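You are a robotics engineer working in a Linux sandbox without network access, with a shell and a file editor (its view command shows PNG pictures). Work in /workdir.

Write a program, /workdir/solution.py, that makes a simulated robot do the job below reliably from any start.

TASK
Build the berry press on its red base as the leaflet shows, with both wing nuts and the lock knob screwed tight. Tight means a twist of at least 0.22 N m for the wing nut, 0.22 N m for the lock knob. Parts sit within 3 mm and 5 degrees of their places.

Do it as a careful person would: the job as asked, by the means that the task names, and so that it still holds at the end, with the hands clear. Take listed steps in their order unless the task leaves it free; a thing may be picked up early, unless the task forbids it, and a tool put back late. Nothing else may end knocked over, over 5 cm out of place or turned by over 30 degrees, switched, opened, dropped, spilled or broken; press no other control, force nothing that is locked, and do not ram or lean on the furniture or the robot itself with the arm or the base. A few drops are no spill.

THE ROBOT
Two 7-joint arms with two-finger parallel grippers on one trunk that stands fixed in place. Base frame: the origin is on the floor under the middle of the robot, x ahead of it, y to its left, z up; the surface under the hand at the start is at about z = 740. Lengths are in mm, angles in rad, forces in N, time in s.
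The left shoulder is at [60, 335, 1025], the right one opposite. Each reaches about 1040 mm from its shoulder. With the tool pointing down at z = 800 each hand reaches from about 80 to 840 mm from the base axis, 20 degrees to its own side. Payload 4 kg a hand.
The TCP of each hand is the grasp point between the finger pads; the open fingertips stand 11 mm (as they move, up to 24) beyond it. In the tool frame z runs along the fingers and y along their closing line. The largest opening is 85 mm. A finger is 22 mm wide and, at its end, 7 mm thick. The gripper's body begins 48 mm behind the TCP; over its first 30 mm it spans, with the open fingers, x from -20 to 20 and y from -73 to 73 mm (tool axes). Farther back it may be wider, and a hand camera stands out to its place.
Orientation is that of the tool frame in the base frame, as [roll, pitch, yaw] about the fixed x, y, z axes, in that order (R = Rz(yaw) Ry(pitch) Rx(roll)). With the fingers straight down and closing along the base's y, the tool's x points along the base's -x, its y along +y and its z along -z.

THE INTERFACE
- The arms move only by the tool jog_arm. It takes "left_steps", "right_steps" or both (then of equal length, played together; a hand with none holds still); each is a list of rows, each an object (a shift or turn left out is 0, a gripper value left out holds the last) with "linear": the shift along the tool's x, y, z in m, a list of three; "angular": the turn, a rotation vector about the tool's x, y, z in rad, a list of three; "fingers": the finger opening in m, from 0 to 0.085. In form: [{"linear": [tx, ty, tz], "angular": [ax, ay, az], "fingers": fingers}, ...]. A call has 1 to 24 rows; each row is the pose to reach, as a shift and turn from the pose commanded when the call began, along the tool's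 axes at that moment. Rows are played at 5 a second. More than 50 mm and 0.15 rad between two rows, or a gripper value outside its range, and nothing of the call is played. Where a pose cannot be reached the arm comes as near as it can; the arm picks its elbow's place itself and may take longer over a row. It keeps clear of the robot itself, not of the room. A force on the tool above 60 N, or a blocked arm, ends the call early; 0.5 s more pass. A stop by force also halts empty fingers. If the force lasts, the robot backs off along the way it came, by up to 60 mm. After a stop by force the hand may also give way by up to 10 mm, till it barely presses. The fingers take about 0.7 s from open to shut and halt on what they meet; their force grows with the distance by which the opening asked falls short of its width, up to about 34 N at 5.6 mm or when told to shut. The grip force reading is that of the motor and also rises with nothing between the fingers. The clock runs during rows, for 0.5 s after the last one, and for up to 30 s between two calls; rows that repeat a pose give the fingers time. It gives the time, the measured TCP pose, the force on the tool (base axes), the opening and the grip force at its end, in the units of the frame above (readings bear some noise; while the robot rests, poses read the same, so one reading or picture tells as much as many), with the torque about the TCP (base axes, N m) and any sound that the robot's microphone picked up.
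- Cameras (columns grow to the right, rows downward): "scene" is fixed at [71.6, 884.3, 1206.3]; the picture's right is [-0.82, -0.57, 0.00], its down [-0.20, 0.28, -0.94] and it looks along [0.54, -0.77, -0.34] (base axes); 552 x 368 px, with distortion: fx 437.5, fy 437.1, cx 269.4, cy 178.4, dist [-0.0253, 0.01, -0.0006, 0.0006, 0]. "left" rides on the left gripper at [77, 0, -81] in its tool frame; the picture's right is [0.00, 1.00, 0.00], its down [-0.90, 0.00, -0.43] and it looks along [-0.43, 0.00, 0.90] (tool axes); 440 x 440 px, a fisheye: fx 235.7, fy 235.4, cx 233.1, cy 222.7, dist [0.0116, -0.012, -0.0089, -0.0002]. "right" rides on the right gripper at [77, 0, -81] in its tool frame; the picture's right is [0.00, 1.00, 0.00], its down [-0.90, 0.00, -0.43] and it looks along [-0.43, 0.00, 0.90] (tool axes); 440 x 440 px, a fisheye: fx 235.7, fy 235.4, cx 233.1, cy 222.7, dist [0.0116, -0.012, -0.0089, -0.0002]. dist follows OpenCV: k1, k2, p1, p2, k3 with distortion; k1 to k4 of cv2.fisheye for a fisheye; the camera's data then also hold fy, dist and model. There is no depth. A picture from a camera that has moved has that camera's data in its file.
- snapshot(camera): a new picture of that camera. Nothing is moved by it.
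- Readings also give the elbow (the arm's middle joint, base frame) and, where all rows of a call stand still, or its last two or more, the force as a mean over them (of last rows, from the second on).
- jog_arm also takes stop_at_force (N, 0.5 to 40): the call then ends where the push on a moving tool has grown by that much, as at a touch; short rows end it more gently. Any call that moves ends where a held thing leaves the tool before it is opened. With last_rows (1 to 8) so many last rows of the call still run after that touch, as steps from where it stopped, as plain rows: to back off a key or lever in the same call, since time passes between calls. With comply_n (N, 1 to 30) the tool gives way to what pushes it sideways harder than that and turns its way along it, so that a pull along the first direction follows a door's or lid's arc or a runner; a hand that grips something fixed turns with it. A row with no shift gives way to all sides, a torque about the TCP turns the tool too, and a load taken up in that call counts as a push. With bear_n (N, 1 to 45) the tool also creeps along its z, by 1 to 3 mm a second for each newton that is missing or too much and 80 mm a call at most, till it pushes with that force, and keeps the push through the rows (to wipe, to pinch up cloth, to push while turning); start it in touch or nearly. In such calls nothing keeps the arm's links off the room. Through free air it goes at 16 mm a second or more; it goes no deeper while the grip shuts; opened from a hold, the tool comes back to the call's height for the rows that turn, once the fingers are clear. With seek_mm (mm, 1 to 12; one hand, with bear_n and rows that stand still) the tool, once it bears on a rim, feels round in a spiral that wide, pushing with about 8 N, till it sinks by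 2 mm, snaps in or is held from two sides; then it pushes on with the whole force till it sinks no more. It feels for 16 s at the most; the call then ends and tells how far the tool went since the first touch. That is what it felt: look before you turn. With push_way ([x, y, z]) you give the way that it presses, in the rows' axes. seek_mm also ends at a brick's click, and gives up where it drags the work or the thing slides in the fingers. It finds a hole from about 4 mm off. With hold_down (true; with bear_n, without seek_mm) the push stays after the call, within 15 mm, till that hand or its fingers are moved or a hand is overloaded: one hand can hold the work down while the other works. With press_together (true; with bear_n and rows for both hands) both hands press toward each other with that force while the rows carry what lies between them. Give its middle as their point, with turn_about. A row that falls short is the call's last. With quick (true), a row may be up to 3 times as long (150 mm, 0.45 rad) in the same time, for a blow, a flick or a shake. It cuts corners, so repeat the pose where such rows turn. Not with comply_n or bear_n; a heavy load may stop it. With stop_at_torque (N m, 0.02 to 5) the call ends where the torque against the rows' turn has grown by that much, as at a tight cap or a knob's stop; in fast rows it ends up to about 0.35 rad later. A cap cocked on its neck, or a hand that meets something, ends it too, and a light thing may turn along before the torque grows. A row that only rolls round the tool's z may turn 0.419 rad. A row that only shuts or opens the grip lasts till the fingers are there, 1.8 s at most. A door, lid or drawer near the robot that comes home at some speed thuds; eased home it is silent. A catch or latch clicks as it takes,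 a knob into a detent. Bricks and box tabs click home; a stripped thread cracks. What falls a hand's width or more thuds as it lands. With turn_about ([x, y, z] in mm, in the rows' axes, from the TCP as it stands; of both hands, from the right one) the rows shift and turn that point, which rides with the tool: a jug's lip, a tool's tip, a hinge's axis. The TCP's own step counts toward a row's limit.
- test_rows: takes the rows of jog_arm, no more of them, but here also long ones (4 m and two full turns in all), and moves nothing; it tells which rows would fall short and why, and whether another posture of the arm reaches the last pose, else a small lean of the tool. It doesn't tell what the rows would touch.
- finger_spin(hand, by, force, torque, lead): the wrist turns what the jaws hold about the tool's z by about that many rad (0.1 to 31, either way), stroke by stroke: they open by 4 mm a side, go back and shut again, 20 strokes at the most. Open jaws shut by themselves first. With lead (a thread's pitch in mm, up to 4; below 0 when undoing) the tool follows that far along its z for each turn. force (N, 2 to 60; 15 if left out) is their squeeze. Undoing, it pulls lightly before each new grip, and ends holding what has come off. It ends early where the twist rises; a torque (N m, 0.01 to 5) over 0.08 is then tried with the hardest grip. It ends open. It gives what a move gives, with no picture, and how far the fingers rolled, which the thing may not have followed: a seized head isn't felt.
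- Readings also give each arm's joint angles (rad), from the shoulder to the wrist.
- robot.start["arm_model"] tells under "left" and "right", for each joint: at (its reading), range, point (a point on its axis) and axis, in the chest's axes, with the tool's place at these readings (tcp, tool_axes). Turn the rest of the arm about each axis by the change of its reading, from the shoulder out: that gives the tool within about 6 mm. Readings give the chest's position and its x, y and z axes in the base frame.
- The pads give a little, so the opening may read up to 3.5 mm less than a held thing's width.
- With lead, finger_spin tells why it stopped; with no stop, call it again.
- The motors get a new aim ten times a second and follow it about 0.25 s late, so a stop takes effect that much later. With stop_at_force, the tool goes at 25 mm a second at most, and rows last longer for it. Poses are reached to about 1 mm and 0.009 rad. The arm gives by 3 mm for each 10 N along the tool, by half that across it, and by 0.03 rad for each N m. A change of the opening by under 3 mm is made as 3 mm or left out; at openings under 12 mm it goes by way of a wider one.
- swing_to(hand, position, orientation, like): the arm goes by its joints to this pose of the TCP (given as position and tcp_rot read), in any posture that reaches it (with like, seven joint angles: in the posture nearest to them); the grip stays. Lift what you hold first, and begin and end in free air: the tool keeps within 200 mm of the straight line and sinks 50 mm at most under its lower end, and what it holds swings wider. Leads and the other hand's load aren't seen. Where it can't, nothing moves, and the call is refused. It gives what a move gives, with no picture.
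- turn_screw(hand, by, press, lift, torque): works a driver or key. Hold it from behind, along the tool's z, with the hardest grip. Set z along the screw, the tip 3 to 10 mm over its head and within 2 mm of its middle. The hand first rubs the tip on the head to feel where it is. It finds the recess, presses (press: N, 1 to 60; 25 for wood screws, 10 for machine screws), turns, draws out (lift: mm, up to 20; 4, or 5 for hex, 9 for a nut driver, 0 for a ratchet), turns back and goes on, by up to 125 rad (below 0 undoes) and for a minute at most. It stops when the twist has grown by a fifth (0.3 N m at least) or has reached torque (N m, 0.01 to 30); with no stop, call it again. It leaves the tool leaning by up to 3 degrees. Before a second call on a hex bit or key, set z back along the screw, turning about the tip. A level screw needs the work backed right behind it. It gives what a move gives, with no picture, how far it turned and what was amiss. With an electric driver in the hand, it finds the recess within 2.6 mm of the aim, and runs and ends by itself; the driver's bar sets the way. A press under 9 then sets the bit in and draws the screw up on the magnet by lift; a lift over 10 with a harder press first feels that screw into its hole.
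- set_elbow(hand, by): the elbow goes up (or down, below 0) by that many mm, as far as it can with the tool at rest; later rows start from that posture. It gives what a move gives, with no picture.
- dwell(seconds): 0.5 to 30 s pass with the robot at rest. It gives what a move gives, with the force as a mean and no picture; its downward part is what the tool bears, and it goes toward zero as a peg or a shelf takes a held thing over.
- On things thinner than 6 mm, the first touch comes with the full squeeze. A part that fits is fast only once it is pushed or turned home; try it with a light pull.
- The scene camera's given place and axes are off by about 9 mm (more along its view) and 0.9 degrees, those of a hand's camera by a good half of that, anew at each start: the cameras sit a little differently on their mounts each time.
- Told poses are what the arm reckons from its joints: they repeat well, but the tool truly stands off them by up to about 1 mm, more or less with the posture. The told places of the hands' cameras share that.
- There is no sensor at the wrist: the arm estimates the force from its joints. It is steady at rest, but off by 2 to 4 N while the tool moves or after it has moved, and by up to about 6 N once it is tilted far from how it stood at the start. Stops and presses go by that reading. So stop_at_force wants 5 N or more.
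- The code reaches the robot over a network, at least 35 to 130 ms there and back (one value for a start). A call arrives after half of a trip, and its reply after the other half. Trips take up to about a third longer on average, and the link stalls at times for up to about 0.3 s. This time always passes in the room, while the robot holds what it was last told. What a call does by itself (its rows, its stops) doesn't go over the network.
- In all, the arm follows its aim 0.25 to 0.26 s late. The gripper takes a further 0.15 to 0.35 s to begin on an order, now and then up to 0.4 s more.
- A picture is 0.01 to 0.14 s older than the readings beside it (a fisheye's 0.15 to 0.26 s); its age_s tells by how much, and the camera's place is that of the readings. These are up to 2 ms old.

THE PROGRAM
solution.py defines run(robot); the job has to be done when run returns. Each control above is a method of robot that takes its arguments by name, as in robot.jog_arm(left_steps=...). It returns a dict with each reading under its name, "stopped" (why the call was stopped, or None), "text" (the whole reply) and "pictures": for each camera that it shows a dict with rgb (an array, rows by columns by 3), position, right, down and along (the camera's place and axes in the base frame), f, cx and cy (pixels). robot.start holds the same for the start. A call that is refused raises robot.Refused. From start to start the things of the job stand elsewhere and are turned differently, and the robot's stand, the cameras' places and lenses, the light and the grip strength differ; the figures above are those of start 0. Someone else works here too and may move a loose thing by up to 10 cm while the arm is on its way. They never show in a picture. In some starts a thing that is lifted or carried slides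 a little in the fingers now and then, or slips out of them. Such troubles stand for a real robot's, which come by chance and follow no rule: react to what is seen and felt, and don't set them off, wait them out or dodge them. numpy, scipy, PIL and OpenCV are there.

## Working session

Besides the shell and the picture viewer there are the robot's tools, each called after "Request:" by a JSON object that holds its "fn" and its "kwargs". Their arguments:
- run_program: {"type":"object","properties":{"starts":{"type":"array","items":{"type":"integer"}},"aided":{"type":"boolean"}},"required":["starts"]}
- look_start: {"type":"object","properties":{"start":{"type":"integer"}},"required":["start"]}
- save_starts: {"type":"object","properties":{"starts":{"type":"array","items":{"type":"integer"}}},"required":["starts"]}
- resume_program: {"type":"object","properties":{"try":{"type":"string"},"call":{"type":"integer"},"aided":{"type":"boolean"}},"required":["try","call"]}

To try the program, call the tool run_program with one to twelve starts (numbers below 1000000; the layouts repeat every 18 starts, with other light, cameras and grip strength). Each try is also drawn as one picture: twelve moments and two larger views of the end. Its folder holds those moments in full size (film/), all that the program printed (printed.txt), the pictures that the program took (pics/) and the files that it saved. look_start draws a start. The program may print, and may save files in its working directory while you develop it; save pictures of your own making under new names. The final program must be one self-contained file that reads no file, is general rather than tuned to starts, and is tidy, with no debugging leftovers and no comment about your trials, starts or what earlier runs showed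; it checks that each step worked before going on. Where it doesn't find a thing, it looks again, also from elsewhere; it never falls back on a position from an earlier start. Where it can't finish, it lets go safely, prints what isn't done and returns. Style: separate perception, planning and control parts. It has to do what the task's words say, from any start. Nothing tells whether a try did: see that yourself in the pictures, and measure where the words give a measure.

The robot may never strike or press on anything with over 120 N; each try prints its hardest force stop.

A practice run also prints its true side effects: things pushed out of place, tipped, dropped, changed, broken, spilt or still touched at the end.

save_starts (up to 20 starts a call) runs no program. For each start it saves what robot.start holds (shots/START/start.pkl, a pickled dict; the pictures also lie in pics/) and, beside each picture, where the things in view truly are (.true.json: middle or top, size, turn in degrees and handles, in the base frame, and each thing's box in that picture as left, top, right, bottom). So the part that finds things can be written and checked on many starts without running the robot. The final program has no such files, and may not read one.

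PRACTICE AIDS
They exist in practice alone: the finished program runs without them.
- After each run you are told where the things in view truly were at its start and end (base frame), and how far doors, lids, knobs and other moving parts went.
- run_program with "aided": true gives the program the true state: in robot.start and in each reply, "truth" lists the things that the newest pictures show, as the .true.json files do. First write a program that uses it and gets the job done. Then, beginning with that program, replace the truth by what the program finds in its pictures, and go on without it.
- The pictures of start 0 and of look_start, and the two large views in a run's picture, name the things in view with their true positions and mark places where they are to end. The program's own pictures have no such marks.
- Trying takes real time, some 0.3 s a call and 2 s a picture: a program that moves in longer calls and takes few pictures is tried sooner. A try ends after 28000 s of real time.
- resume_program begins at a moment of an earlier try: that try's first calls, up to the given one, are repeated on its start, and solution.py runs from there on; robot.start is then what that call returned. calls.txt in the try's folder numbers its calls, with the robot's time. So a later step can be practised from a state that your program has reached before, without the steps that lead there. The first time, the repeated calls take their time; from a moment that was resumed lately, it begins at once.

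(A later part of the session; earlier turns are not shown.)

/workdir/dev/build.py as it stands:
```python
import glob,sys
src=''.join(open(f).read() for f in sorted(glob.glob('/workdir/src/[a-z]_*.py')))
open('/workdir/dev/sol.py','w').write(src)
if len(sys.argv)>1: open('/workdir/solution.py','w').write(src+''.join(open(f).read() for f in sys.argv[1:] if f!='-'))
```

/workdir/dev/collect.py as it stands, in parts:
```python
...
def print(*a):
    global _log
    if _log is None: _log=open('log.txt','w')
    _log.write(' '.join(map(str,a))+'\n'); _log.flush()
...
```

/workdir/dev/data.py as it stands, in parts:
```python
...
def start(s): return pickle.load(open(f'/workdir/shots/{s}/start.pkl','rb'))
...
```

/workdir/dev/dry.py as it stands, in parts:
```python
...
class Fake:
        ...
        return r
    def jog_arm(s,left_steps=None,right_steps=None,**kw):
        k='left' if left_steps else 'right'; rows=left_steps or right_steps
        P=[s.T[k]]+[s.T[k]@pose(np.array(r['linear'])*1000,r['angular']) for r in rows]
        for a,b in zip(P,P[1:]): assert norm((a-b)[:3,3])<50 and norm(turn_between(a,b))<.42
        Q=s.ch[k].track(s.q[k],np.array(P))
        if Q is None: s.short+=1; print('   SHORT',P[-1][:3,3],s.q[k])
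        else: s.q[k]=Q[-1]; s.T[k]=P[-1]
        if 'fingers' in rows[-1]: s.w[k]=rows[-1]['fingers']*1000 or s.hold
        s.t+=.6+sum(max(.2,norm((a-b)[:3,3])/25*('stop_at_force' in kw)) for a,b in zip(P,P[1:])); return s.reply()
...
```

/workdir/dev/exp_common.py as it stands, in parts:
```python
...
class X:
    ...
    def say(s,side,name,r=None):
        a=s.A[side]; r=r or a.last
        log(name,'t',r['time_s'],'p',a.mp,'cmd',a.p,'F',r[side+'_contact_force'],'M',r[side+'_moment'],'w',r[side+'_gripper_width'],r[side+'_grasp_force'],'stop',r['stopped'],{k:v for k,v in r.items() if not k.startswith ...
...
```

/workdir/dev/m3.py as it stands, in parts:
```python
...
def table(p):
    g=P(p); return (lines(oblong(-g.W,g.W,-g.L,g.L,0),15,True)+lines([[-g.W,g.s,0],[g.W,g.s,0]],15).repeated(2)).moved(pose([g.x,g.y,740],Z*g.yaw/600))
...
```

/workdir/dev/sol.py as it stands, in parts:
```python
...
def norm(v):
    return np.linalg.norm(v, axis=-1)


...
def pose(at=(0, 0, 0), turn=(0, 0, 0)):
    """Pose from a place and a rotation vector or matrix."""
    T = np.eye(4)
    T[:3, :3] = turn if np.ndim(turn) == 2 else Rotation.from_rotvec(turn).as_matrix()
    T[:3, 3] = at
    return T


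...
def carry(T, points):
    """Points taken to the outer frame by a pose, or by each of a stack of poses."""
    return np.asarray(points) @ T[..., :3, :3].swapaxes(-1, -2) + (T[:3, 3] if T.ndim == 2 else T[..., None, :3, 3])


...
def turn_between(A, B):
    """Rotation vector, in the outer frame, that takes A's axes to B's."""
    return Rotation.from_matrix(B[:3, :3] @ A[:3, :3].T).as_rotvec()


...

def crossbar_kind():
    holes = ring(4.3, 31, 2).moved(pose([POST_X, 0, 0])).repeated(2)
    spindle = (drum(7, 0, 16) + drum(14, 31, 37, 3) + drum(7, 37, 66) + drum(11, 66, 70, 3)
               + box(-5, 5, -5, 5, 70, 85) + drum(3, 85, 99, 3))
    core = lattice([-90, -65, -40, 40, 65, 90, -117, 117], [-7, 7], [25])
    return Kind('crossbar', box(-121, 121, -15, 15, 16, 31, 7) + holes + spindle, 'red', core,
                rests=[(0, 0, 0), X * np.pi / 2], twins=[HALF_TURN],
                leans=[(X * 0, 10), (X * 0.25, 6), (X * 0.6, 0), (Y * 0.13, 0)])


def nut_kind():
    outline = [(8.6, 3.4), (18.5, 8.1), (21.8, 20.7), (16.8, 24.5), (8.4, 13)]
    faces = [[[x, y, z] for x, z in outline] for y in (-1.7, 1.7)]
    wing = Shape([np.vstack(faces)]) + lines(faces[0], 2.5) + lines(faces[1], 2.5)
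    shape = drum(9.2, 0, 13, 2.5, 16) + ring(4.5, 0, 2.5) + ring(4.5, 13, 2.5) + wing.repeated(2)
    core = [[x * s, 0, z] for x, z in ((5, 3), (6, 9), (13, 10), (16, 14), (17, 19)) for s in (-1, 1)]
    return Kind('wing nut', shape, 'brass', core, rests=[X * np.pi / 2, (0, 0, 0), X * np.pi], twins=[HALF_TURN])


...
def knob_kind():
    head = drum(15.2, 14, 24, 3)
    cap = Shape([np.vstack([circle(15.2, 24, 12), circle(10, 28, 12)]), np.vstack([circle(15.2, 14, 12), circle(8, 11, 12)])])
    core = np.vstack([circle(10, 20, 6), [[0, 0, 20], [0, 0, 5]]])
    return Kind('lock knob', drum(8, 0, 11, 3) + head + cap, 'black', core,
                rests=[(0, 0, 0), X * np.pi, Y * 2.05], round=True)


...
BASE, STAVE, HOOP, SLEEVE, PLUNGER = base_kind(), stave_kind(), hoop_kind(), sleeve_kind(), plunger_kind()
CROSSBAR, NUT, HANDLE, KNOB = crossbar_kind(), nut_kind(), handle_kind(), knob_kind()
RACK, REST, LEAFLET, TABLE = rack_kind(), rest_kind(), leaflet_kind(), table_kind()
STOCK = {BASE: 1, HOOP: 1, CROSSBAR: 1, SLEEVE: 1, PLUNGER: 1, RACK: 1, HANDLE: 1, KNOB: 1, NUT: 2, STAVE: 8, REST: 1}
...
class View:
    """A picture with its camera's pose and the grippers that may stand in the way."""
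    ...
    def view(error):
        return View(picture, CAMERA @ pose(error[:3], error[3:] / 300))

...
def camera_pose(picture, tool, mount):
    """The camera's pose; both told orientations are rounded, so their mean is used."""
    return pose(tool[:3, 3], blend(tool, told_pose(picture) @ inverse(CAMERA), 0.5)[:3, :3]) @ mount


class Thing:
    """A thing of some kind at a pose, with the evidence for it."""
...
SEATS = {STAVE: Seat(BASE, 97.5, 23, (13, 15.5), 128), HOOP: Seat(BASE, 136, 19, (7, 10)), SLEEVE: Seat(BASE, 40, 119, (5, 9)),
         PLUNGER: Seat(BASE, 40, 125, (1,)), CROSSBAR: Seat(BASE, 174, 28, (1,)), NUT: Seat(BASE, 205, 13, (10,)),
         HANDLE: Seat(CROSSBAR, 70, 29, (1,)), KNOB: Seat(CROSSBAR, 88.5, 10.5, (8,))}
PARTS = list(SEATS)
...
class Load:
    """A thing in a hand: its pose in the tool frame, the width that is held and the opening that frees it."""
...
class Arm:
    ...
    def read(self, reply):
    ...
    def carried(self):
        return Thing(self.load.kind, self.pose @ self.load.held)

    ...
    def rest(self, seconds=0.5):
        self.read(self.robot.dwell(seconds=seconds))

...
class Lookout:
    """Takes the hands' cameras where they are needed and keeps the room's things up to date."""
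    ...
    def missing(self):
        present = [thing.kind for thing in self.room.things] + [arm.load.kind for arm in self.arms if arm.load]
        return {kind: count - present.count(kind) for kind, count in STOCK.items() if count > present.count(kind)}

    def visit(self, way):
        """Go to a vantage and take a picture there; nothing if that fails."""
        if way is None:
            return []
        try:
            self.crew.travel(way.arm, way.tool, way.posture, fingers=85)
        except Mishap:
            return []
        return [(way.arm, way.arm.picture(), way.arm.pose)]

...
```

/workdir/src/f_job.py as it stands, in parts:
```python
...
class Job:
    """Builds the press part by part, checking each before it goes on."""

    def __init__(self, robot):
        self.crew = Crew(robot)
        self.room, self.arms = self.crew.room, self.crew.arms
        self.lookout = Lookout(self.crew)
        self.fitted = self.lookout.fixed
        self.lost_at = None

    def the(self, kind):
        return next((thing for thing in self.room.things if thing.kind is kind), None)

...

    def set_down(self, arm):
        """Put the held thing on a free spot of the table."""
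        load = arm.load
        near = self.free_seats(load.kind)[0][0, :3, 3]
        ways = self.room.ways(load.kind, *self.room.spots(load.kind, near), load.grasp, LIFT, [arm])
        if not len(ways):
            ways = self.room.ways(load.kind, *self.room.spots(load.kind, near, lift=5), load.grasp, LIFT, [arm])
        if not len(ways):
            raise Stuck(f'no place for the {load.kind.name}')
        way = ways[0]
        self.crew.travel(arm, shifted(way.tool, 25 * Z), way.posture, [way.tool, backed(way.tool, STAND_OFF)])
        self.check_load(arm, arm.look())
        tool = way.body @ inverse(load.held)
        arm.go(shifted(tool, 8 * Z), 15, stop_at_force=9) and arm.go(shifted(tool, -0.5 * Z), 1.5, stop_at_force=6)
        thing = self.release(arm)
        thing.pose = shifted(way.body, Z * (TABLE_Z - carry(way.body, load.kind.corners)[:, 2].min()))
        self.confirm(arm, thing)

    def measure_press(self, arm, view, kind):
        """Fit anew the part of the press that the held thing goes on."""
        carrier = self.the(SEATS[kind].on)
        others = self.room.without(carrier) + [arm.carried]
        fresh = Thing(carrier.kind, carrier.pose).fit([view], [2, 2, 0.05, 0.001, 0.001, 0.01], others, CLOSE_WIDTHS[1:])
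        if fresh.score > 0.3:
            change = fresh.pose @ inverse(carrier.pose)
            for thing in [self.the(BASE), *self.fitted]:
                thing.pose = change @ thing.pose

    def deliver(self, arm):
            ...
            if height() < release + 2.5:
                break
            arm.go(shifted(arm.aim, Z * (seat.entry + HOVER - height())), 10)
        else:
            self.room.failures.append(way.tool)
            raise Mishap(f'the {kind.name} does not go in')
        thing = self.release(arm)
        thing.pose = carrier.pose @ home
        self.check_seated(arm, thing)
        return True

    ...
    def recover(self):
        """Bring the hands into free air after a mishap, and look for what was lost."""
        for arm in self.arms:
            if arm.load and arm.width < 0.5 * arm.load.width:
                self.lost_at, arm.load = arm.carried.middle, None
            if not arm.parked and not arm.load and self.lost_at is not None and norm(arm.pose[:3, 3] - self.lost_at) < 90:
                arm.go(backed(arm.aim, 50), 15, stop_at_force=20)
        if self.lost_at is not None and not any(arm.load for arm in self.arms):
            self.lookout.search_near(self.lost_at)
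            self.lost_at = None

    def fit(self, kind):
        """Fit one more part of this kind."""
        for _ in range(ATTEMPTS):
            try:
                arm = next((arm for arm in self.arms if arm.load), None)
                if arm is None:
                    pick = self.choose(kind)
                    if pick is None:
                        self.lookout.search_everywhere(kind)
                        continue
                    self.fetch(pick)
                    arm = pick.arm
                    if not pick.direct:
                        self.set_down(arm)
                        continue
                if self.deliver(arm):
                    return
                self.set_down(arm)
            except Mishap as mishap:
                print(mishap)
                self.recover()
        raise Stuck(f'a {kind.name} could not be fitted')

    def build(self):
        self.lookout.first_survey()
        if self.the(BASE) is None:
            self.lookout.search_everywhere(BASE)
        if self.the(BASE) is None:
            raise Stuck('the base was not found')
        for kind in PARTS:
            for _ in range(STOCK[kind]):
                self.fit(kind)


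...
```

```bash
cd /workdir; cat > dev/wrap.py <<'EOF'


# ---------------- dev wrapper (never in the final program) ----------------
import os, pickle, time, traceback, warnings, glob
warnings.simplefilter('ignore')
np.set_printoptions(suppress=True, precision=1, linewidth=250)
START = int(os.getcwd().split('start')[1].split('_')[0]) if 'start' in os.getcwd() else -1
KINDS = {k.name: k for k in [*STOCK, LEAFLET, TABLE]}
NAMES = {'base':'base','stave':'stave','hoop':'hoop','sleeve':'sleeve','plunger':'plunger','crossbar':'crossbar','nut':'wing nut','handle':'handle','knob':'lock knob','rack':'rack','rest':'rest'}
class D: n = 0; t = 0; truth = []; job = None; looks = []; depth = 0; resume = None; all_truth = {}; t0 = time.process_time()
def log(*a):
    with open('log.txt', 'a') as f: print(f'[{D.n} {D.t:.0f}s]', *a, file=f)
def tilt(T): return round(np.degrees(np.arccos(np.clip(-T[2, 2], -1, 1))))
def vs(thing):
    c = [t for t in D.truth if NAMES.get(t['name'].split()[-1]) == thing.kind.name]
    if not c: return 'no truth'
    t = min(c, key=lambda t: norm(t['centre'] - thing.middle))
    yaw = np.degrees(np.arctan2(thing.pose[1, 0], thing.pose[0, 0]))
    return f"est-true {thing.middle - t['centre']} tilt {np.degrees(np.arccos(np.clip(thing.pose[2,2],-1,1))):.0f}/{t['tilt']} yaw {yaw:.0f}/{t['yaw']:.0f}"
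class Proxy:
    def __init__(s, robot): s.r = robot; s.Refused = robot.Refused; s.start = robot.start
    def __getattr__(s, name):
        def call(**kw):
            reply = getattr(s.r, name)(**kw)
            D.n += 1; D.t = reply.get('time_s', D.t); D.reply = reply
            if reply.get('truth'): D.truth = reply['truth']
            side = kw.get('hand') or ('left' if 'left_steps' in kw else 'right' if 'right_steps' in kw else None)
            with open('calls.log', 'a') as f:
                opts = {k: (np.round(v, 2).tolist() if not isinstance(v, (str, bool)) else v) for k, v in kw.items() if 'steps' not in k and k not in ('like', 'orientation')}
                more = ''
                if side:
                    g = lambda k: np.array(reply[f'{side}_{k}'])
                    more = f"{side[0]} {len(kw.get(side + '_steps', []))} p{g('position')} F{g('contact_force')} M{g('moment').tolist()} w{g('gripper_width')}/{g('grasp_force')} q7 {g('joint angles')[6]}"
                print(D.n, f'{D.t:.1f}', name, opts or '', more, (reply.get('stopped') or '')[:110], file=f)
            return reply
        return call
def things_state(things): return [(t.kind.name, t.pose.copy(), t.support, t.colour, t.shown) for t in things]
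def save_state(job, name):
    st = dict(call=D.n, start={k: v for k, v in job.arms[0].robot.start.items() if k != 'truth'}, table=job.room.table.pose, things=things_state(job.room.things),
              fitted=[job.room.things.index(t) for t in job.fitted if t in job.room.things], views=[t.views[:3] if t not in job.fitted else [] for t in job.room.things],
              arms=[(a.mount, a.gain, a.parked, a.aim, a.load and (a.load.kind.name, a.load.held, a.load.width, a.load.opening)) for a in job.arms])
    st['views'] = [[v.__dict__ for v in vs_] for vs_ in st['views']]
    pickle.dump(st, open(f'state_{D.n}.pkl', 'wb')); log('STATE', name, f'cpu {time.process_time() - D.t0:.0f}')
def load_state(robot, st):
    now = robot.start; robot.start = st['start']; job = Job(robot); D.n = st['call']
    job.room.table.pose = st['table']
    for (n, T, su, co, sh), views in zip(st['things'], st['views']):
        t = Thing(KINDS[n], T); t.support, t.colour, t.shown = su, co, sh; job.room.things.append(t)
        for d in views: v = View.__new__(View); v.__dict__.update(d); t.views.append(v)
    job.fitted.extend(job.room.things[k] for k in st['fitted'])
    for a, (m, g, p, aim, load) in zip(job.arms, st['arms']):
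        a.mount, a.gain, a.parked, a.aim = m, g, p, aim
        a.load = load and Load(KINDS[load[0]], *load[1:]); a.rest()
    return job
def after(cls, name, say):
    old = getattr(cls, name)
    def new(*a, **k):
        r = old(*a, **k); m = say(r, *a, **k)
        if m: log(m)
        return r
    setattr(cls, name, new)
def before(cls, name, say):
    old = getattr(cls, name)
    def new(*a, **k):
        m = say(*a, **k)
        if m: log(m)
        return old(*a, **k)
    setattr(cls, name, new)
def keep_look(view, arm):
    arm.rest()
    d = {k: v for k, v in view.__dict__.items()}
    d['rgb'] = cv2.imencode('.png', view.rgb)[1]
    pickle.dump(dict(call=D.n, view=d, side=arm.side, tool=arm.pose, things=things_state(D.job.room.things), truth=D.truth,
                     load=arm.load and (arm.load.kind.name, arm.load.held, arm.load.width)), open('looks.pkl', 'ab'))
after(Arm, 'look', keep_look)
before(Mishap, '__init__', lambda s, m: 'MISHAP ' + m)
before(Job, 'fetch', lambda s, p: f'FETCH {p.thing.kind.name} at {p.thing.middle} {p.arm.side} tilt {tilt(p.tool)} w {p.width} cost {p.cost:.1f} direct {getattr(p, "direct", None)} slide {p.slide}')
after(Job, 'confirm', lambda r, s, arm, t: f' confirm moved {norm(carry(r, t.middle) - t.middle):.1f} turn {np.degrees(norm(turn_between(np.eye(4), r))):.1f} {vs(t)}')
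_fih = fit_in_hand
def fit_in_hand(kind, T, tool, *a, **k):
    t = _fih(kind, T, tool, *a, **k)
    log(f' in hand score {t.score:.2f} shown {t.shown:.2f} moved {(t.middle - carry(T, kind.middle)) @ tool[:3, :3]} turn {np.degrees(turn_between(T, t.pose)) @ tool[:3, :3]} {vs(t)}'); return t
after(Job, 'measure_press', lambda r, s, arm, view, kind: f' press {s.the(SEATS[kind].on).middle} {vs(s.the(SEATS[kind].on))}')
before(Job, 'release', lambda s, arm, *a: f' release at {arm.carried.middle} tool tilt {tilt(arm.pose)} F {arm.force}')
before(Job, 'set_down', lambda s, arm, *a: 'SET DOWN')
before(Lookout, 'search_near', lambda s, spot, *a: f'SEARCH NEAR {spot}')
before(Lookout, 'search_everywhere', lambda s, kind: f'SEARCH EVERYWHERE {kind.name}')
after(Lookout, 'search', lambda r, s, *a: f' missing { {k.name: n for k, n in s.missing.items()} }')
after(Job, 'check_seated', lambda r, s, arm, t, *a: f' seated? {vs(t)}')
after(Job, 'fit', lambda r, s, kind: save_state(s, kind.name))
after(Lookout, 'first_survey', lambda r, s: save_state(D.job, 'survey'))
def plan(job): job.build()
def run(robot):
    cv2.setNumThreads(1)
    robot = Proxy(robot)
    try:
        if D.resume:
            job = D.job = load_state(robot, pickle.load(open(D.resume, 'rb')))
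            Lookout.first_survey = lambda s: None
        else:
            job = D.job = Job(robot)
        plan(job)
    except Stuck as e:
        log('STUCK', e); print('STUCK', e)
    except Exception:
        log(traceback.format_exc()); print('CRASH', traceback.format_exc()[-300:])
    log(f'END cpu {time.process_time() - D.t0:.0f}')
EOF
python3 - <<'EOF'
import re
p='/workdir/src/f_job.py'; s=open(p).read()
s=s.replace("""            except Mishap as mishap:
                print(mishap)
""","""            except Mishap:
""")
s=s.replace("""            for _ in range(STOCK[kind]):
                self.fit(kind)""","""            while sum(thing.kind is kind for thing in self.fitted) < STOCK[kind]:
                self.fit(kind)""")
open(p,'w').write(s)
EOF
cat > dev/x1.py <<'EOF'
def plan(job):
    if START >= 1000:
        PARTS[:] = [CROSSBAR, NUT, HANDLE, KNOB]
    elif START >= 500:
        PARTS[:] = [SLEEVE, PLUNGER, CROSSBAR, HANDLE]
    job.build()
EOF
python3 dev/build.py dev/wrap.py dev/x1.py; python3 -c "import solution"; echo $((1008+1)) $((504+3))
```

```text
1009 507
```

Request:
{"fn": "run_program", "kwargs": {"starts": [1,5,11,507,1014], "aided": true}}

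```text
start 1: the program ran to its end; ended at 1021 s after 600 calls; force stops 0; side effects: none; picture: runs/009_start1/film.png
truly, at the start (base frame, mm): berry press base middle [628.0, 1.0, 849.0], turned 0.0 degrees; oak stave middle [430.0, 110.0, 746.0], turned -19.0 degrees; oak stave middle [592.0, 162.0, 746.0], turned 98.0 degrees; oak stave middle [466.0, 455.0, 746.0], turned -45.0 degrees; oak stave middle [558.0, 229.0, 769.0], turned 179.0 degrees; oak stave middle [785.0, 186.0, 746.0], turned 125.0 degrees; oak stave middle [775.0, 441.0, 746.0], turned -149.0 degrees; oak stave middle [623.0, 539.0, 746.0], turned 49.0 degrees; oak stave middle [593.0, 418.0, 746.0], turned 85.0 degrees; basket hoop middle [527.0, 283.0, 751.0], turned -91.0 degrees; sieve sleeve middle [751.0, -161.0, 802.0], turned 92.0 degrees; wooden plunger middle [839.0, -323.0, 804.0], turned 46.0 degrees; press crossbar middle [470.0, -217.0, 797.0], turned -89.0 degrees; press handle middle [604.0, -235.0, 749.0], turned -62.0 degrees; wing nut middle [727.0, -352.0, 749.0], turned -25.0 degrees; wing nut middle [589.0, -379.0, 749.0], turned 122.0 degrees
truly, at the end (base frame, mm): berry press base middle [628.0, 1.0, 849.0], turned 0.0 degrees; oak stave middle [634.0, -123.0, 772.0], turned -86.0 degrees; oak stave middle [575.0, 138.0, 746.0], turned -161.0 degrees; oak stave middle [571.0, 12.0, 837.0], turned 0.0 degrees; oak stave middle [668.0, -27.0, 837.0], turned -45.0 degrees; oak stave middle [656.0, 141.0, 773.0], turned 82.0 degrees; oak stave middle [587.0, 53.0, 837.0], turned -45.0 degrees; oak stave middle [668.0, 54.0, 837.0], turned 45.0 degrees; oak stave middle [587.0, -28.0, 837.0], turned -135.0 degrees; basket hoop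 middle [527.0, 283.0, 751.0], turned -91.0 degrees; sieve sleeve middle [751.0, -161.0, 802.0], turned 92.0 degrees; wooden plunger middle [839.0, -323.0, 804.0], turned 46.0 degrees; press crossbar middle [470.0, -217.0, 797.0], turned -89.0 degrees; press handle middle [604.0, -235.0, 749.0], turned -62.0 degrees; wing nut middle [727.0, -352.0, 749.0], turned -25.0 degrees; wing nut middle [589.0, -379.0, 749.0], turned 122.0 degrees
STUCK a stave could not be fitted

start 5: the program ran to its end; ended at 1129 s after 680 calls; force stops 0; side effects: bp knob on the floor; picture: runs/009_start5/film.png
truly, at the start (base frame, mm): berry press base middle [574.0, -16.0, 849.0], turned 177.0 degrees; oak stave middle [699.0, 173.0, 746.0], turned 40.0 degrees; oak stave middle [744.0, 42.0, 746.0], turned 18.0 degrees; oak stave middle [632.0, 448.0, 746.0], turned -83.0 degrees; oak stave middle [876.0, 248.0, 746.0], turned 27.0 degrees; oak stave middle [583.0, 330.0, 760.0], turned 36.0 degrees; oak stave middle [723.0, 117.0, 746.0], turned -119.0 degrees; oak stave middle [618.0, 182.0, 746.0], turned 83.0 degrees; oak stave middle [746.0, -102.0, 746.0], turned 146.0 degrees; basket hoop middle [497.0, 269.0, 751.0], turned 171.0 degrees; sieve sleeve middle [762.0, -242.0, 802.0], turned 116.0 degrees; wooden plunger middle [666.0, -468.0, 804.0], turned -99.0 degrees; press crossbar middle [449.0, -275.0, 799.0], turned -82.0 degrees; press handle middle [631.0, -214.0, 749.0], turned -108.0 degrees; wing nut middle [655.0, -336.0, 749.0], turned 16.0 degrees; wing nut middle [536.0, -332.0, 749.0], turned 149.0 degrees
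truly, at the end (base frame, mm): berry press base middle [574.0, -16.0, 849.0], turned 177.0 degrees; oak stave middle [531.0, -66.0, 837.0], turned -138.0 degrees; oak stave middle [517.0, -25.0, 837.0], turned -3.0 degrees; oak stave middle [612.0, -70.0, 837.0], turned -47.0 degrees; oak stave middle [576.0, 29.0, 837.0], turned 87.0 degrees; oak stave middle [571.0, -85.0, 837.0], turned 87.0 degrees; oak stave middle [618.0, 182.0, 746.0], turned 83.0 degrees; oak stave middle [615.0, 11.0, 837.0], turned 42.0 degrees; basket hoop middle [574.0, -27.0, 886.0], turned 123.0 degrees; sieve sleeve middle [574.0, -28.0, 842.0], turned 128.0 degrees; wooden plunger middle [575.0, -28.0, 844.0], turned -176.0 degrees; press crossbar middle [574.0, -29.0, 963.0], turned 177.0 degrees; press handle middle [575.0, -29.0, 993.0], turned -3.0 degrees; wing nut middle [468.0, -23.0, 966.0], turned 66.0 degrees; wing nut middle [679.0, -33.0, 966.0], turned 178.0 degrees; lock knob middle [695.0, -615.0, 13.0], turned 18.0 degrees

start 11: the program ran to its end; ended at 447 s after 245 calls; force stops 0; side effects: none; picture: runs/009_start11/film.png
truly, at the start (base frame, mm): berry press base middle [675.0, -90.0, 849.0], turned -86.0 degrees; oak stave middle [615.0, 244.0, 746.0], turned -4.0 degrees; oak stave middle [620.0, 88.0, 746.0], turned -11.0 degrees; oak stave middle [859.0, 317.0, 746.0], turned 148.0 degrees; oak stave middle [579.0, 333.0, 746.0], turned -165.0 degrees; oak stave middle [477.0, 346.0, 746.0], turned -176.0 degrees; oak stave middle [472.0, 280.0, 746.0], turned 12.0 degrees; oak stave middle [786.0, 231.0, 768.0], turned 0.0 degrees; oak stave middle [657.0, 319.0, 752.0], turned -135.0 degrees; basket hoop middle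 [498.0, 161.0, 751.0], turned -5.0 degrees; sieve sleeve middle [789.0, -339.0, 802.0], turned -52.0 degrees; wooden plunger middle [556.0, -562.0, 804.0], turned -131.0 degrees; press crossbar middle [414.0, -413.0, 789.0], turned -93.0 degrees; press handle middle [531.0, -123.0, 749.0], turned 89.0 degrees; wing nut middle [400.0, -152.0, 749.0], turned -98.0 degrees; wing nut middle [635.0, -264.0, 749.0], turned 6.0 degrees
truly, at the end (base frame, mm): berry press base middle [675.0, -90.0, 849.0], turned -86.0 degrees; oak stave middle [615.0, 244.0, 746.0], turned -4.0 degrees; oak stave middle [629.0, -93.0, 837.0], turned 4.0 degrees; oak stave middle [685.0, -76.0, 801.0], turned -88.0 degrees; oak stave middle [579.0, 333.0, 746.0], turned 171.0 degrees; oak stave middle [644.0, -52.0, 837.0], turned -41.0 degrees; oak stave middle [472.0, 280.0, 746.0], turned 12.0 degrees; oak stave middle [743.0, -86.0, 837.0], turned -176.0 degrees; oak stave middle [657.0, 319.0, 752.0], turned -135.0 degrees; basket hoop middle [498.0, 161.0, 751.0], turned -5.0 degrees; sieve sleeve middle [789.0, -339.0, 802.0], turned -52.0 degrees; wooden plunger middle [556.0, -562.0, 804.0], turned -131.0 degrees; press crossbar middle [414.0, -413.0, 789.0], turned -93.0 degrees; press handle middle [531.0, -123.0, 749.0], turned 89.0 degrees; wing nut middle [400.0, -152.0, 749.0], turned -98.0 degrees; wing nut middle [635.0, -264.0, 749.0], turned 6.0 degrees
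CRASH 5, in call
    reply = getattr(s.r, name)(**kw)
           ~~~~~~~~~~~~^^
Refused: row 1 steps farther than a row can; nothing moved

start 507: the program ran to its end; ended at 242 s after 159 calls; force stops 0; side effects: none; picture: runs/009_start507/film.png
truly, at the start (base frame, mm): berry press base middle [613.0, -30.0, 849.0], turned -90.0 degrees; oak stave middle [604.0, 462.0, 746.0], turned 118.0 degrees; oak stave middle [490.0, 353.0, 746.0], turned 74.0 degrees; oak stave middle [439.0, 43.0, 746.0], turned 108.0 degrees; oak stave middle [850.0, 302.0, 746.0], turned 160.0 degrees; oak stave middle [754.0, 46.0, 746.0], turned -139.0 degrees; oak stave middle [659.0, 135.0, 751.0], turned 90.0 degrees; oak stave middle [740.0, -47.0, 746.0], turned -126.0 degrees; oak stave middle [487.0, -27.0, 746.0], turned 141.0 degrees; basket hoop middle [507.0, 198.0, 751.0], turned 90.0 degrees; sieve sleeve middle [869.0, -280.0, 802.0], turned -156.0 degrees; wooden plunger middle [720.0, -406.0, 804.0], turned -106.0 degrees; press crossbar middle [493.0, -312.0, 799.0], turned -88.0 degrees; press handle middle [582.0, -241.0, 749.0], turned -90.0 degrees; wing nut middle [700.0, -237.0, 749.0], turned -33.0 degrees; wing nut middle [640.0, -314.0, 749.0], turned -31.0 degrees
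truly, at the end (base frame, mm): berry press base middle [613.0, -30.0, 849.0], turned -90.0 degrees; oak stave middle [604.0, 462.0, 746.0], turned 118.0 degrees; oak stave middle [490.0, 353.0, 746.0], turned 74.0 degrees; oak stave middle [439.0, 43.0, 746.0], turned 108.0 degrees; oak stave middle [850.0, 302.0, 746.0], turned 160.0 degrees; oak stave middle [754.0, 46.0, 746.0], turned -139.0 degrees; oak stave middle [659.0, 135.0, 751.0], turned 90.0 degrees; oak stave middle [740.0, -47.0, 746.0], turned -126.0 degrees; oak stave middle [487.0, -27.0, 746.0], turned 141.0 degrees; basket hoop middle [507.0, 198.0, 751.0], turned 90.0 degrees; sieve sleeve middle [625.0, -31.0, 842.0], turned -107.0 degrees; wooden plunger middle [625.0, -30.0, 844.0], turned -65.0 degrees; press crossbar middle [624.0, -30.0, 963.0], turned 90.0 degrees; press handle middle [624.0, -30.0, 993.0], turned 90.0 degrees; wing nut middle [700.0, -237.0, 749.0], turned -33.0 degrees; wing nut middle [640.0, -314.0, 749.0], turned -31.0 degrees

start 1014: the program ran to its end; ended at 507 s after 309 calls; force stops 0; side effects: none; picture: runs/009_start1014/film.png
truly, at the start (base frame, mm): berry press base middle [664.0, -64.0, 849.0], turned 15.0 degrees; oak stave middle [851.0, 290.0, 746.0], turned -44.0 degrees; oak stave middle [554.0, 164.0, 763.0], turned 6.0 degrees; oak stave middle [718.0, 372.0, 746.0], turned 138.0 degrees; oak stave middle [623.0, 320.0, 797.0], turned -93.0 degrees; oak stave middle [542.0, 457.0, 746.0], turned 56.0 degrees; oak stave middle [830.0, 160.0, 746.0], turned -80.0 degrees; oak stave middle [756.0, 341.0, 754.0], turned -44.0 degrees; oak stave middle [813.0, 179.0, 758.0], turned 95.0 degrees; basket hoop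 middle [521.0, 159.0, 751.0], turned -94.0 degrees; sieve sleeve middle [721.0, -288.0, 802.0], turned -167.0 degrees; wooden plunger middle [778.0, -413.0, 804.0], turned -163.0 degrees; press crossbar middle [459.0, -246.0, 793.0], turned -99.0 degrees; press handle middle [592.0, -300.0, 749.0], turned 108.0 degrees; wing nut middle [540.0, -493.0, 749.0], turned -14.0 degrees; wing nut middle [726.0, -500.0, 749.0], turned -1.0 degrees
truly, at the end (base frame, mm): berry press base middle [664.0, -64.0, 849.0], turned 15.0 degrees; oak stave middle [851.0, 290.0, 746.0], turned -44.0 degrees; oak stave middle [554.0, 164.0, 763.0], turned 6.0 degrees; oak stave middle [718.0, 372.0, 746.0], turned 138.0 degrees; oak stave middle [623.0, 320.0, 797.0], turned -93.0 degrees; oak stave middle [542.0, 457.0, 746.0], turned 56.0 degrees; oak stave middle [830.0, 160.0, 746.0], turned -80.0 degrees; oak stave middle [756.0, 341.0, 754.0], turned -44.0 degrees; oak stave middle [813.0, 179.0, 758.0], turned 95.0 degrees; basket hoop middle [521.0, 159.0, 751.0], turned -94.0 degrees; sieve sleeve middle [721.0, -288.0, 802.0], turned -167.0 degrees; wooden plunger middle [778.0, -413.0, 804.0], turned -163.0 degrees; press crossbar middle [661.0, -52.0, 963.0], turned -165.0 degrees; press handle middle [592.0, -300.0, 749.0], turned 108.0 degrees; wing nut middle [598.0, -603.0, 749.0], turned 109.0 degrees; wing nut middle [717.0, -467.0, 749.0], turned -144.0 degrees
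STUCK a wing nut could not be fitted
```

```bash
cd /workdir
cut -c1-190 runs/009_start5/log.txt | grep -v STATE | head -150
```

```text
[45 65s]  missing {'rest': 1}
[45 65s] FETCH stave at [581.9 329.5 760.4] left tilt 20 w 36 cost 1.9 direct True slide [0. 0. 0.]
[49 89s]  confirm moved 0.3 turn 0.4 est-true [-1.1 -0.7  0.6] tilt 78/78 yaw -144/36
[59 102s]  in hand score 0.69 shown 0.64 moved [0.7 0.4 1.5] turn [ 0.7 -2.   0.1] est-true [-0.4 -0.5  0.3] tilt 77/78 yaw 30/35
[63 109s]  in hand score 0.80 shown 0.64 moved [-0.3  0.   0.7] turn [0.5 0.5 0.2] est-true [-0.2 -1.3 -0.2] tilt 1/1 yaw 87/88
[68 117s]  in hand score 0.79 shown 0.64 moved [-0.1  0.  -0.4] turn [-0.4  0.5 -0.2] est-true [ 0.1 -0.3 -0.3] tilt 1/1 yaw 88/89
[68 117s]  press [574.1 -18.5 849.3] est-true [ 0.1 -2.5  0.3] tilt 0/0 yaw 177/177
[71 121s]  release at [576.3  28.4 850.6] tool tilt 59 F [0.7 0.5 4. ]
[77 128s]  seated? est-true [ 0.3 -1.5  0.8] tilt 0/0 yaw 87/87
[77 128s] FETCH stave at [874.2 248.6 746. ] left tilt 38 w 36 cost 2.1 direct True slide [0. 0. 0.]
[81 134s]  confirm moved 1.0 turn 0.1 est-true [-0.9  0.1  0. ] tilt 90/90 yaw 15/27
[91 147s]  in hand score 0.66 shown 0.85 moved [-1.   0.6  0.8] turn [0.  0.4 0. ] est-true [-0.4 -1.  -0.6] tilt 90/90 yaw -147/180
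[96 159s]  in hand score 0.72 shown 0.85 moved [-0.3 -0.  -0.3] turn [-0.5  3.5 -0.2] est-true [0.7 0.6 0.9] tilt 4/179 yaw 133/-48
[101 166s]  in hand score 0.77 shown 0.85 moved [-0.2 -0.   0.4] turn [ 0.2 -2.5 -0.1] est-true [1.  0.  0.8] tilt 3/176 yaw 132/-48
[101 166s]  press [574.7 -16.8 849.4] est-true [ 0.7 -0.8  0.4] tilt 0/0 yaw 178/177
[104 170s]  release at [612.7 -69.3 850.6] tool tilt 53 F [ 0.  -0.6  0. ]
[110 177s]  seated? est-true [0.6 0.3 1. ] tilt 0/180 yaw 133/-48
[110 177s] FETCH stave at [631.4 447.4 746. ] left tilt 30 w 36 cost 2.8 direct True slide [0. 0. 0.]
[115 189s]  confirm moved 0.5 turn 0.0 est-true [-1.1 -0.6  0. ] tilt 90/90 yaw -17/-83
[125 202s]  in hand score 0.60 shown 0.85 moved [-1.1  0.4  0.8] turn [-0.2 -0.6 -0.4] est-true [-0.4 -0.6 -0.9] tilt 89/90 yaw -8/153
[130 212s]  in hand score 0.76 shown 0.80 moved [-1.3 -0.  -0.2] turn [-0.2  2.3 -0.1] est-true [ 0.6 -0.1  1.3] tilt 2/0 yaw 178/-3
[135 220s]  in hand score 0.70 shown 0.65 moved [0.  0.1 0.4] turn [-1.5  0.3 -0.7] est-true [0.6 0.7 0.4] tilt 1/2 yaw 179/-3
[135 220s]  press [574.1 -16.7 849.4] est-true [ 0.1 -0.7  0.4] tilt 0/0 yaw 177/177
[138 228s]  release at [517.3 -24.7 838.7] tool tilt 63 F [-1.8  0.9  1.1]
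[144 235s]  seated? est-true [-0.5 -0.2  0.9] tilt 0/0 yaw 177/-3
[144 235s] FETCH stave at [722.4 116.9 746. ] right tilt 30 w 36 cost 3.3 direct True slide [0. 0. 0.]
[150 252s]  confirm moved 0.5 turn 0.2 est-true [-0.1 -0.3  0. ] tilt 90/90 yaw 2/-119
[160 265s]  in hand score 0.51 shown 0.88 moved [ 1.6  0.7 -1.4] turn [0.5 1.6 0.6] est-true [-0.4 -0.   0.6] tilt 92/90 yaw -155/50
[164 273s]  in hand score 0.61 shown 0.88 moved [-1.7  0.   1.2] turn [ 0.1  2.1 -0.1] est-true [-0.3  2.2  1.4] tilt 2/179 yaw -93/88
[169 281s]  in hand score 0.66 shown 0.86 moved [-0.4 -0.  -0. ] turn [-0.5  0.9  0. ] est-true [-0.7  2.2  2. ] tilt 1/177 yaw -92/88
[169 281s]  press [573.7 -16.3 849.5] est-true [-0.3 -0.3  0.5] tilt 0/0 yaw 177/177
[172 292s]  release at [571.  -87.3 851. ] tool tilt 65 F [-2.7  0.  -1. ]
[178 299s]  seated? est-true [-0.6  0.6  1.1] tilt 0/180 yaw -93/87
[178 299s] FETCH stave at [697.4 172.8 746. ] left tilt 38 w 36 cost 4.7 direct True slide [0. 0. 0.]
[183 311s]  confirm moved 0.7 turn 0.0 est-true [-0.9 -0.2  0. ] tilt 90/90 yaw -2/40
[193 323s]  in hand score 0.61 shown 0.85 moved [-1.9  0.3 -0.3] turn [-0.1 -0.5 -0.3] est-true [-0.4 -0.4  0.5] tilt 90/90 yaw 68/-104
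[197 331s]  in hand score 0.67 shown 0.86 moved [-0.4  0.1  0.6] turn [-1.1  1.  -0.9] est-true [0.2 0.3 0.4] tilt 1/180 yaw 134/-48
[202 338s]  in hand score 0.59 shown 0.92 moved [ 0.8 -0.1 -1.5] turn [ 0.1  7.5 -1.1] est-true [-1.   1.6  0.7] tilt 7/179 yaw 133/-49
[202 338s]  press [574.4 -16.8 849.5] est-true [ 0.4 -0.8  0.5] tilt 0/0 yaw 177/177
[205 350s]  release at [541.3  12.9 836. ] tool tilt 63 F [-0.5  0.3  2.6]
[211 357s]  seated? est-true [-40.4 -14.8   1. ] tilt 0/0 yaw 132/87
[211 357s] FETCH stave at [617.1 181.5 746. ] right tilt 30 w 36 cost 4.3 direct False slide [0. 0. 0.]
[216 376s]  confirm moved 1.6 turn 0.2 est-true [ 0.6 -0.4  0. ] tilt 90/90 yaw 99/83
[220 382s] MISHAP the grasp of the stave failed
[221 385s] SEARCH NEAR [618.6 181.6 746. ]
[231 400s]  missing {'rest': 1}
[231 400s] FETCH stave at [543.9 100.  746. ] left tilt 20 w 36 cost 3.9 direct False slide [0. 0. 0.]
[237 423s]  confirm moved 1.1 turn 0.1 est-true [-0.2 -0.3  0. ] tilt 90/90 yaw 149/123
[247 435s]  in hand score 0.70 shown 0.84 moved [-1.3  0.3  0.9] turn [ 0.7 -0.3  0.2] est-true [-1.  -1.  -0.4] tilt 90/90 yaw -12/-143
[247 435s] SET DOWN
[247 435s] MISHAP no free route
[247 435s] SET DOWN
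[255 451s]  in hand score 0.81 shown 0.80 moved [0.2 0.2 0.1] turn [-0.1  0.1 -0.2] est-true [-0.  -0.7 -2.2] tilt 0/1 yaw 150/149
[257 454s]  release at [ 545.3 -206.   796.9] tool tilt 70 F [-1.   0.3  0.8]
[263 461s]  confirm moved 1.5 turn 0.4 est-true [-1.3  0.5  0.5] tilt 0/0 yaw 150/149
[263 461s] FETCH stave at [ 543.7 -204.5  797.5] right tilt 0 w 12 cost 1.4 direct True slide [0. 0. 0.]
[268 474s]  confirm moved 1.3 turn 0.3 est-true [-0.   0.8  0.5] tilt 0/0 yaw 150/149
[278 486s]  in hand score 0.68 shown 0.86 moved [-1.3  0.3 -3.1] turn [-0.4  1.9  2.1] est-true [0.7 1.6 3.1] tilt 2/1 yaw 148/150
[282 492s]  in hand score 0.58 shown 0.89 moved [1.6 0.6 4.5] turn [ 0.  -0.2 -1.9] est-true [-0.4  0.  -0.7] tilt 0/2 yaw -136/-136
[287 499s]  in hand score 0.59 shown 0.70 moved [ 1.7 -0.1 -0.1] turn [-0.   1.8 -0.4] est-true [ 1.5 -1.5 -0.7] tilt 2/2 yaw -138/-138
[287 499s]  press [573.7 -16.5 849. ] est-true [-0.3 -0.5  0. ] tilt 0/0 yaw 177/177
[291 511s]  release at [533.6 -69.5 836.9] tool tilt 2 F [-1.1 -0.7  0.4]
[297 518s]  seated? est-true [-0.   0.2  0.5] tilt 0/0 yaw -138/-138
[297 518s] FETCH stave at [ 746. -101.  746.] right tilt 10 w 36 cost 4.9 direct False slide [0. 0. 0.]
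[301 527s]  confirm moved 1.1 turn 0.1 est-true [0.7 0.2 0. ] tilt 90/90 yaw -121/146
[311 540s]  in hand score 0.54 shown 0.83 moved [-0.   0.4  0.2] turn [ 0.4 -0.2 -0.1] est-true [ 0.2 -0.1 -0.2] tilt 90/90 yaw 40/-106
[311 540s] SET DOWN
[319 555s]  in hand score 0.61 shown 0.83 moved [-0.3  0.3  0.3] turn [-5.2  0.3 -0.7] est-true [0.4 1.1 0.8] tilt 0/180 yaw -175/0
[321 558s]  release at [ 895.  -380.1  798.3] tool tilt 80 F [-1.1 -0.2  3.2]
[327 565s]  confirm moved 1.4 turn 0.9 est-true [-0.5  0.9 -0.5] tilt 0/180 yaw -179/-5
[327 565s] FETCH stave at [ 893.5 -380.1  797.5] right tilt 30 w 36 cost 3.7 direct True slide [0. 0. 0.]
[332 579s]  confirm moved 1.3 turn 5.5 est-true [ 0.7  0.4 -0.5] tilt 0/180 yaw 175/-5
[342 591s]  in hand score 0.66 shown 0.89 moved [-0.7  0.2 -0.1] turn [0.8 0.5 0.7] est-true [1.  0.9 0.1] tilt 1/180 yaw 174/-5
[346 600s]  in hand score 0.73 shown 0.93 moved [-0.5  0.1  0.6] turn [-0.2  0.3 -0.5] est-true [0.8 1.9 0.5] tilt 0/180 yaw -137/43
[351 608s]  in hand score 0.74 shown 0.89 moved [ 0.3 -0.   0.3] turn [-0.1  0.8 -0.2] est-true [ 1.2  1.4 -0.6] tilt 1/180 yaw -137/43
[351 608s]  press [574.5 -15.5 849.1] est-true [0.5 0.5 0.1] tilt 0/0 yaw 177/177
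[354 611s]  release at [616.8  11.7 853.7] tool tilt 31 F [-3.6 -1.5  0.7]
[360 619s]  seated? est-true [0.4 0.7 0.6] tilt 0/180 yaw -138/42
[360 619s] FETCH stave at [744.2  42.  746. ] left tilt 10 w 36 cost 8.9 direct False slide [0. 0. 0.]
[365 631s]  confirm moved 1.1 turn 0.1 est-true [-0.8  0.   0. ] tilt 90/90 yaw -177/18
[375 644s]  in hand score 0.65 shown 0.81 moved [0.2 0.6 1.8] turn [ 0.2 -0.7 -0. ] est-true [-1.  -0.7 -0.1] tilt 89/90 yaw -8/-104
[375 644s] SET DOWN
[379 651s]  in hand score 0.42 shown 0.83 moved [ 0.3  0.  -0.4] turn [-0.2  0.  -0.1] est-true [-0.6  0.1  0.1] tilt 90/90 yaw 56/-85
[381 655s]  release at [ 543.7 -205.9  746.2] tool tilt 10 F [ 1.8 -0.6  1.9]
[387 662s]  confirm moved 1.0 turn 0.4 est-true [-0.3  0.7  0. ] tilt 90/90 yaw -62/73
[387 662s] FETCH stave at [ 543.7 -205.3  746. ] right tilt 30 w 36 cost 4.0 direct False slide [0. 0. 0.]
[392 681s]  confirm moved 2.0 turn 0.0 est-true [ 1.6 -0.1  0. ] tilt 90/90 yaw -61/73
[402 693s]  in hand score 0.36 shown 0.83 moved [-0.4  0.2  0.1] turn [-0.4  2.4 -0.6] est-true [ 0.9 -0.9 -0.6] tilt 92/90 yaw -76/-46
[402 693s] SET DOWN
[406 701s]  in hand score 0.78 shown 0.86 moved [-0.4  0.   0.6] turn [ 0.7 -0.1  0.3] est-true [ 0.9 -1.3  1.5] tilt 0/2 yaw 89/-91
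[408 704s]  release at [ 520.1 -480.8  798.8] tool tilt 62 F [-0.6  1.9  4.3]
[414 710s]  confirm moved 2.0 turn 0.3 est-true [ 0.8 -0.7 -0.5] tilt 0/0 yaw 90/-90
[414 710s] FETCH stave at [ 519.8 -482.7  797.5] right tilt 30 w 12 cost 1.6 direct True slide [0. 0. 0.]
[419 722s]  confirm moved 1.3 turn 0.4 est-true [ 1.1  0.6 -0.5] tilt 0/0 yaw 91/-90
[429 734s]  in hand score 0.73 shown 0.86 moved [-2.4  0.1 -1.9] turn [0.7 3.8 0.7] est-true [2.1 0.1 1.9] tilt 4/0 yaw -90/-89
[433 741s]  in hand score 0.71 shown 0.84 moved [-0.2  0.   0.2] turn [-0.2 -0.2  0.2] est-true [0.3 1.8 2.5] tilt 0/4 yaw -3/-2
[438 748s]  in hand score 0.62 shown 0.63 moved [ 2.1 -0.  -0.3] turn [0.4 2.6 1. ] est-true [ 0.1 -0.2  1.4] tilt 2/4 yaw -4/-2
[438 748s]  press [573.6 -16.2 849.1] est-true [-0.4 -0.2  0.1] tilt 0/0 yaw 177/177
[445 773s]  in hand score 0.69 shown 0.64 moved [ 1.2 -0.1 -1.1] turn [0.5 1.6 0.6] est-true [-0.4 -1.   1.3] tilt 1/6 yaw -4/-1
[445 773s]  press [573.5 -16.1 849.2] est-true [-0.5 -0.1  0.2] tilt 0/0 yaw 177/177
[448 790s]  release at [631.2 -35.2 851.6] tool tilt 39 F [-0.9 -1.2  0.2]
[454 797s]  seated? est-true [0.  0.9 0.6] tilt 0/0 yaw -3/-3
[454 797s] FETCH hoop at [497.1 269.1 751.5] right tilt 12 w 19 cost 0.8 direct True slide [0. 0. 0.]
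[458 805s]  confirm moved 0.5 turn 0.0 est-true [ 0.4 -0.2  0.5] tilt 0/0 yaw 0/171
[468 817s]  in hand score 0.73 shown 0.70 moved [-0.6  0.2  0.2] turn [ 0.6 -0.1  0.1] est-true [-0.1 -0.9  0.4] tilt 1/0 yaw -60/171
[472 822s]  in hand score 0.74 shown 0.70 moved [ 0.1  0.4 -0.6] turn [-0.6  0.4 -0.1] est-true [-0.3 -0.6  0.6] tilt 1/1 yaw -108/123
[472 822s]  press [573.6 -16.5 849.2] est-true [-0.4 -0.5  0.2] tilt 0/0 yaw 177/177
[475 827s]  release at [573.2 -27.8 894.3] tool tilt 12 F [-1.3 -1.1 -0.2]
[481 833s]  seated? est-true [-1.  -0.5  1.7] tilt 0/0 yaw -108/123
[481 833s] FETCH sleeve at [ 762.3 -242.1  802.5] right tilt 0 w 4.6 cost 1.6 direct True slide [0. 0. 0.]
[485 840s]  confirm moved 0.8 turn 2.8 est-true [1.  0.3 0.5] tilt 0/0 yaw 16/116
[495 853s]  in hand score 0.48 shown 0.81 moved [-1.   1.1  0.3] turn [ 0.  -0.2  0.1] est-true [ 1.7 -0.7 -0.4] tilt 0/0 yaw -164/115
[499 859s]  in hand score 0.62 shown 0.77 moved [ 0.5 -0.9 -0.1] turn [0.5 0.3 0.9] est-true [ 1.1  0.3 -0.6] tilt 1/0 yaw -154/126
[499 859s]  press [574.3 -16.5 849.2] est-true [ 0.3 -0.5  0.2] tilt 0/0 yaw 177/177
[503 870s]  release at [574.3 -27.6 848.1] tool tilt 1 F [-0.7 -0.7 -0.5]
[509 876s]  seated? est-true [0.8 0.4 0.7] tilt 0/0 yaw -153/127
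[509 876s] FETCH plunger at [ 666.5 -468.2  804. ] right tilt 0 w 31 cost 0.1 direct True slide [0. 0. 0.]
[514 887s]  confirm moved 0.6 turn 0.0 est-true [ 0.6  0.4 -0. ] tilt 0/0 yaw -0/-99
[524 899s]  in hand score 0.40 shown 0.89 moved [-0.9  0.5  1.4] turn [0.5 0.7 0.1] est-true [ 0.2  2.7 -2.3] tilt 1/0 yaw 165/-99
[529 912s]  in hand score 0.54 shown 0.88 moved [1.5 0.  0.3] turn [-0.2  2.  -0. ] est-true [ 0.7  1.4 -1.9] tilt 2/0 yaw 87/-176
[529 912s]  press [574.3 -16.5 849.2] est-true [ 0.3 -0.5  0.2] tilt 0/0 yaw 177/177
[533 922s]  release at [573.8 -27.  844.7] tool tilt 2 F [-1.3 -0.4 -1.6]
[539 929s]  seated? est-true [-1.2  0.4  0.2] tilt 0/0 yaw 87/-176
[539 929s] FETCH crossbar at [ 449.1 -275.   799.9] right tilt 12 w 10 cost 0.3 direct True slide [0. 0. 0.]
[543 936s]  confirm moved 0.2 turn 0.2 est-true [0.  0.1 1.1] tilt 0/0 yaw 98/-82
[553 949s]  in hand score 0.68 shown 0.86 moved [-0.7  0.5  0.9] turn [-0.   0.   0.2] est-true [-0.3 -0.2  0.1] tilt 0/0 yaw 98/-82
[557 956s]  in hand score 0.64 shown 0.85 moved [ 0.2 -0.2 -0.1] turn [-0.1 -0.  -0.1] est-true [-0.2  0.9  0.7] tilt 0/0 yaw -2/178
[557 956s]  press [573.8 -16.9 849.2] est-true [-0.2 -0.9  0.2] tilt 0/0 yaw 177/177
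[560 962s]  release at [574.1 -28.2 965.1] tool tilt 12 F [-0.6 -0.4 -3.6]
[566 969s]  seated? est-true [-0.6  0.9  0.7] tilt 0/0 yaw -3/177
[566 969s] FETCH wing nut at [ 535.9 -332.4  749.2] right tilt 15 w 43.6 cost 3.5 direct True slide [0. 0. 0.]
[574 980s]  confirm moved 0.7 turn 0.3 est-true [-0.4  0.2  0.2] tilt 90/90 yaw 149/149
[584 992s]  in hand score 0.61 shown 0.97 moved [ 0.8  0.6 -1. ] turn [-0.3 -3.2 -0.4] est-true [-0.2  0.2  1.5] tilt 87/90 yaw -31/149
[588 999s]  in hand score 0.21 shown 0.97 moved [-0.9 -0.1  0.9] turn [ 0.6 -0.6  0.3] est-true [-0.5  0.1  0.1] tilt 0/3 yaw -3/178
[588 999s]  press [573.8 -16.9 849.2] est-true [-0.2 -0.9  0.2] tilt 0/0 yaw 177/177
[591 1003s]  release at [678.9 -33.2 967.1] tool tilt 72 F [-2.9  0.5  0.3]
[597 1010s]  seated? est-true [ 0.3  0.2 -8.6] tilt 0/0 yaw -3/178
[597 1010s] FETCH wing nut at [ 655.2 -335.5  749.2] right tilt 15 w 43.6 cost 3.5 direct True slide [0. 0. 0.]
[602 1019s]  confirm moved 0.7 turn 0.4 est-true [0.9 0.3 0.2] tilt 90/90 yaw 16/16
[612 1032s]  in hand score 0.59 shown 0.96 moved [0.4 0.5 0. ] turn [ 1.5 -3.2 -0.3] est-true [0.9 0.4 0.5] tilt 87/90 yaw -163/17
[616 1039s]  in hand score 0.62 shown 0.96 moved [ 0.1  0.  -0.4] turn [-1.2 -3.3  0.3] est-true [-0.   1.   0.5] tilt 3/3 yaw -114/67
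[616 1039s]  press [574.1 -16.5 849.2] est-true [ 0.1 -0.5  0.2] tilt 0/0 yaw 177/177
[619 1043s]  release at [467.6 -22.  967.5] tool tilt 69 F [0.  0.7 3.7]
[625 1050s]  seated? est-true [-0.1  0.7 -8.4] tilt 0/0 yaw -115/66
[625 1050s] FETCH handle at [ 631.8 -213.9  749.3] right tilt 12 w 23.0 cost 0.3 direct True slide [0. 0. 0.]
[629 1057s]  confirm moved 0.8 turn 0.2 est-true [ 0.9 -0.7  0.2] tilt 0/0 yaw 72/-108
[639 1069s]  in hand score 0.53 shown 0.83 moved [ 0.3  0.4 -0.2] turn [-0.3  0.6  0.2] est-true [0.5 0.3 0.3] tilt 1/0 yaw 72/-108
[643 1077s]  in hand score 0.52 shown 0.83 moved [-0.3  0.3  0.8] turn [ 0.6 -0.5 -0.2] est-true [ 0.7  1.  -0.6] tilt 1/0 yaw 177/-3
[643 1077s]  press [574.6 -28.3 963.7] est-true [0.6 0.7 0.7] tilt 0/0 yaw -3/177
[646 1082s]  release at [575.2 -28.1 994.4] tool tilt 12 F [-0.4 -0.6 -0.1]
```

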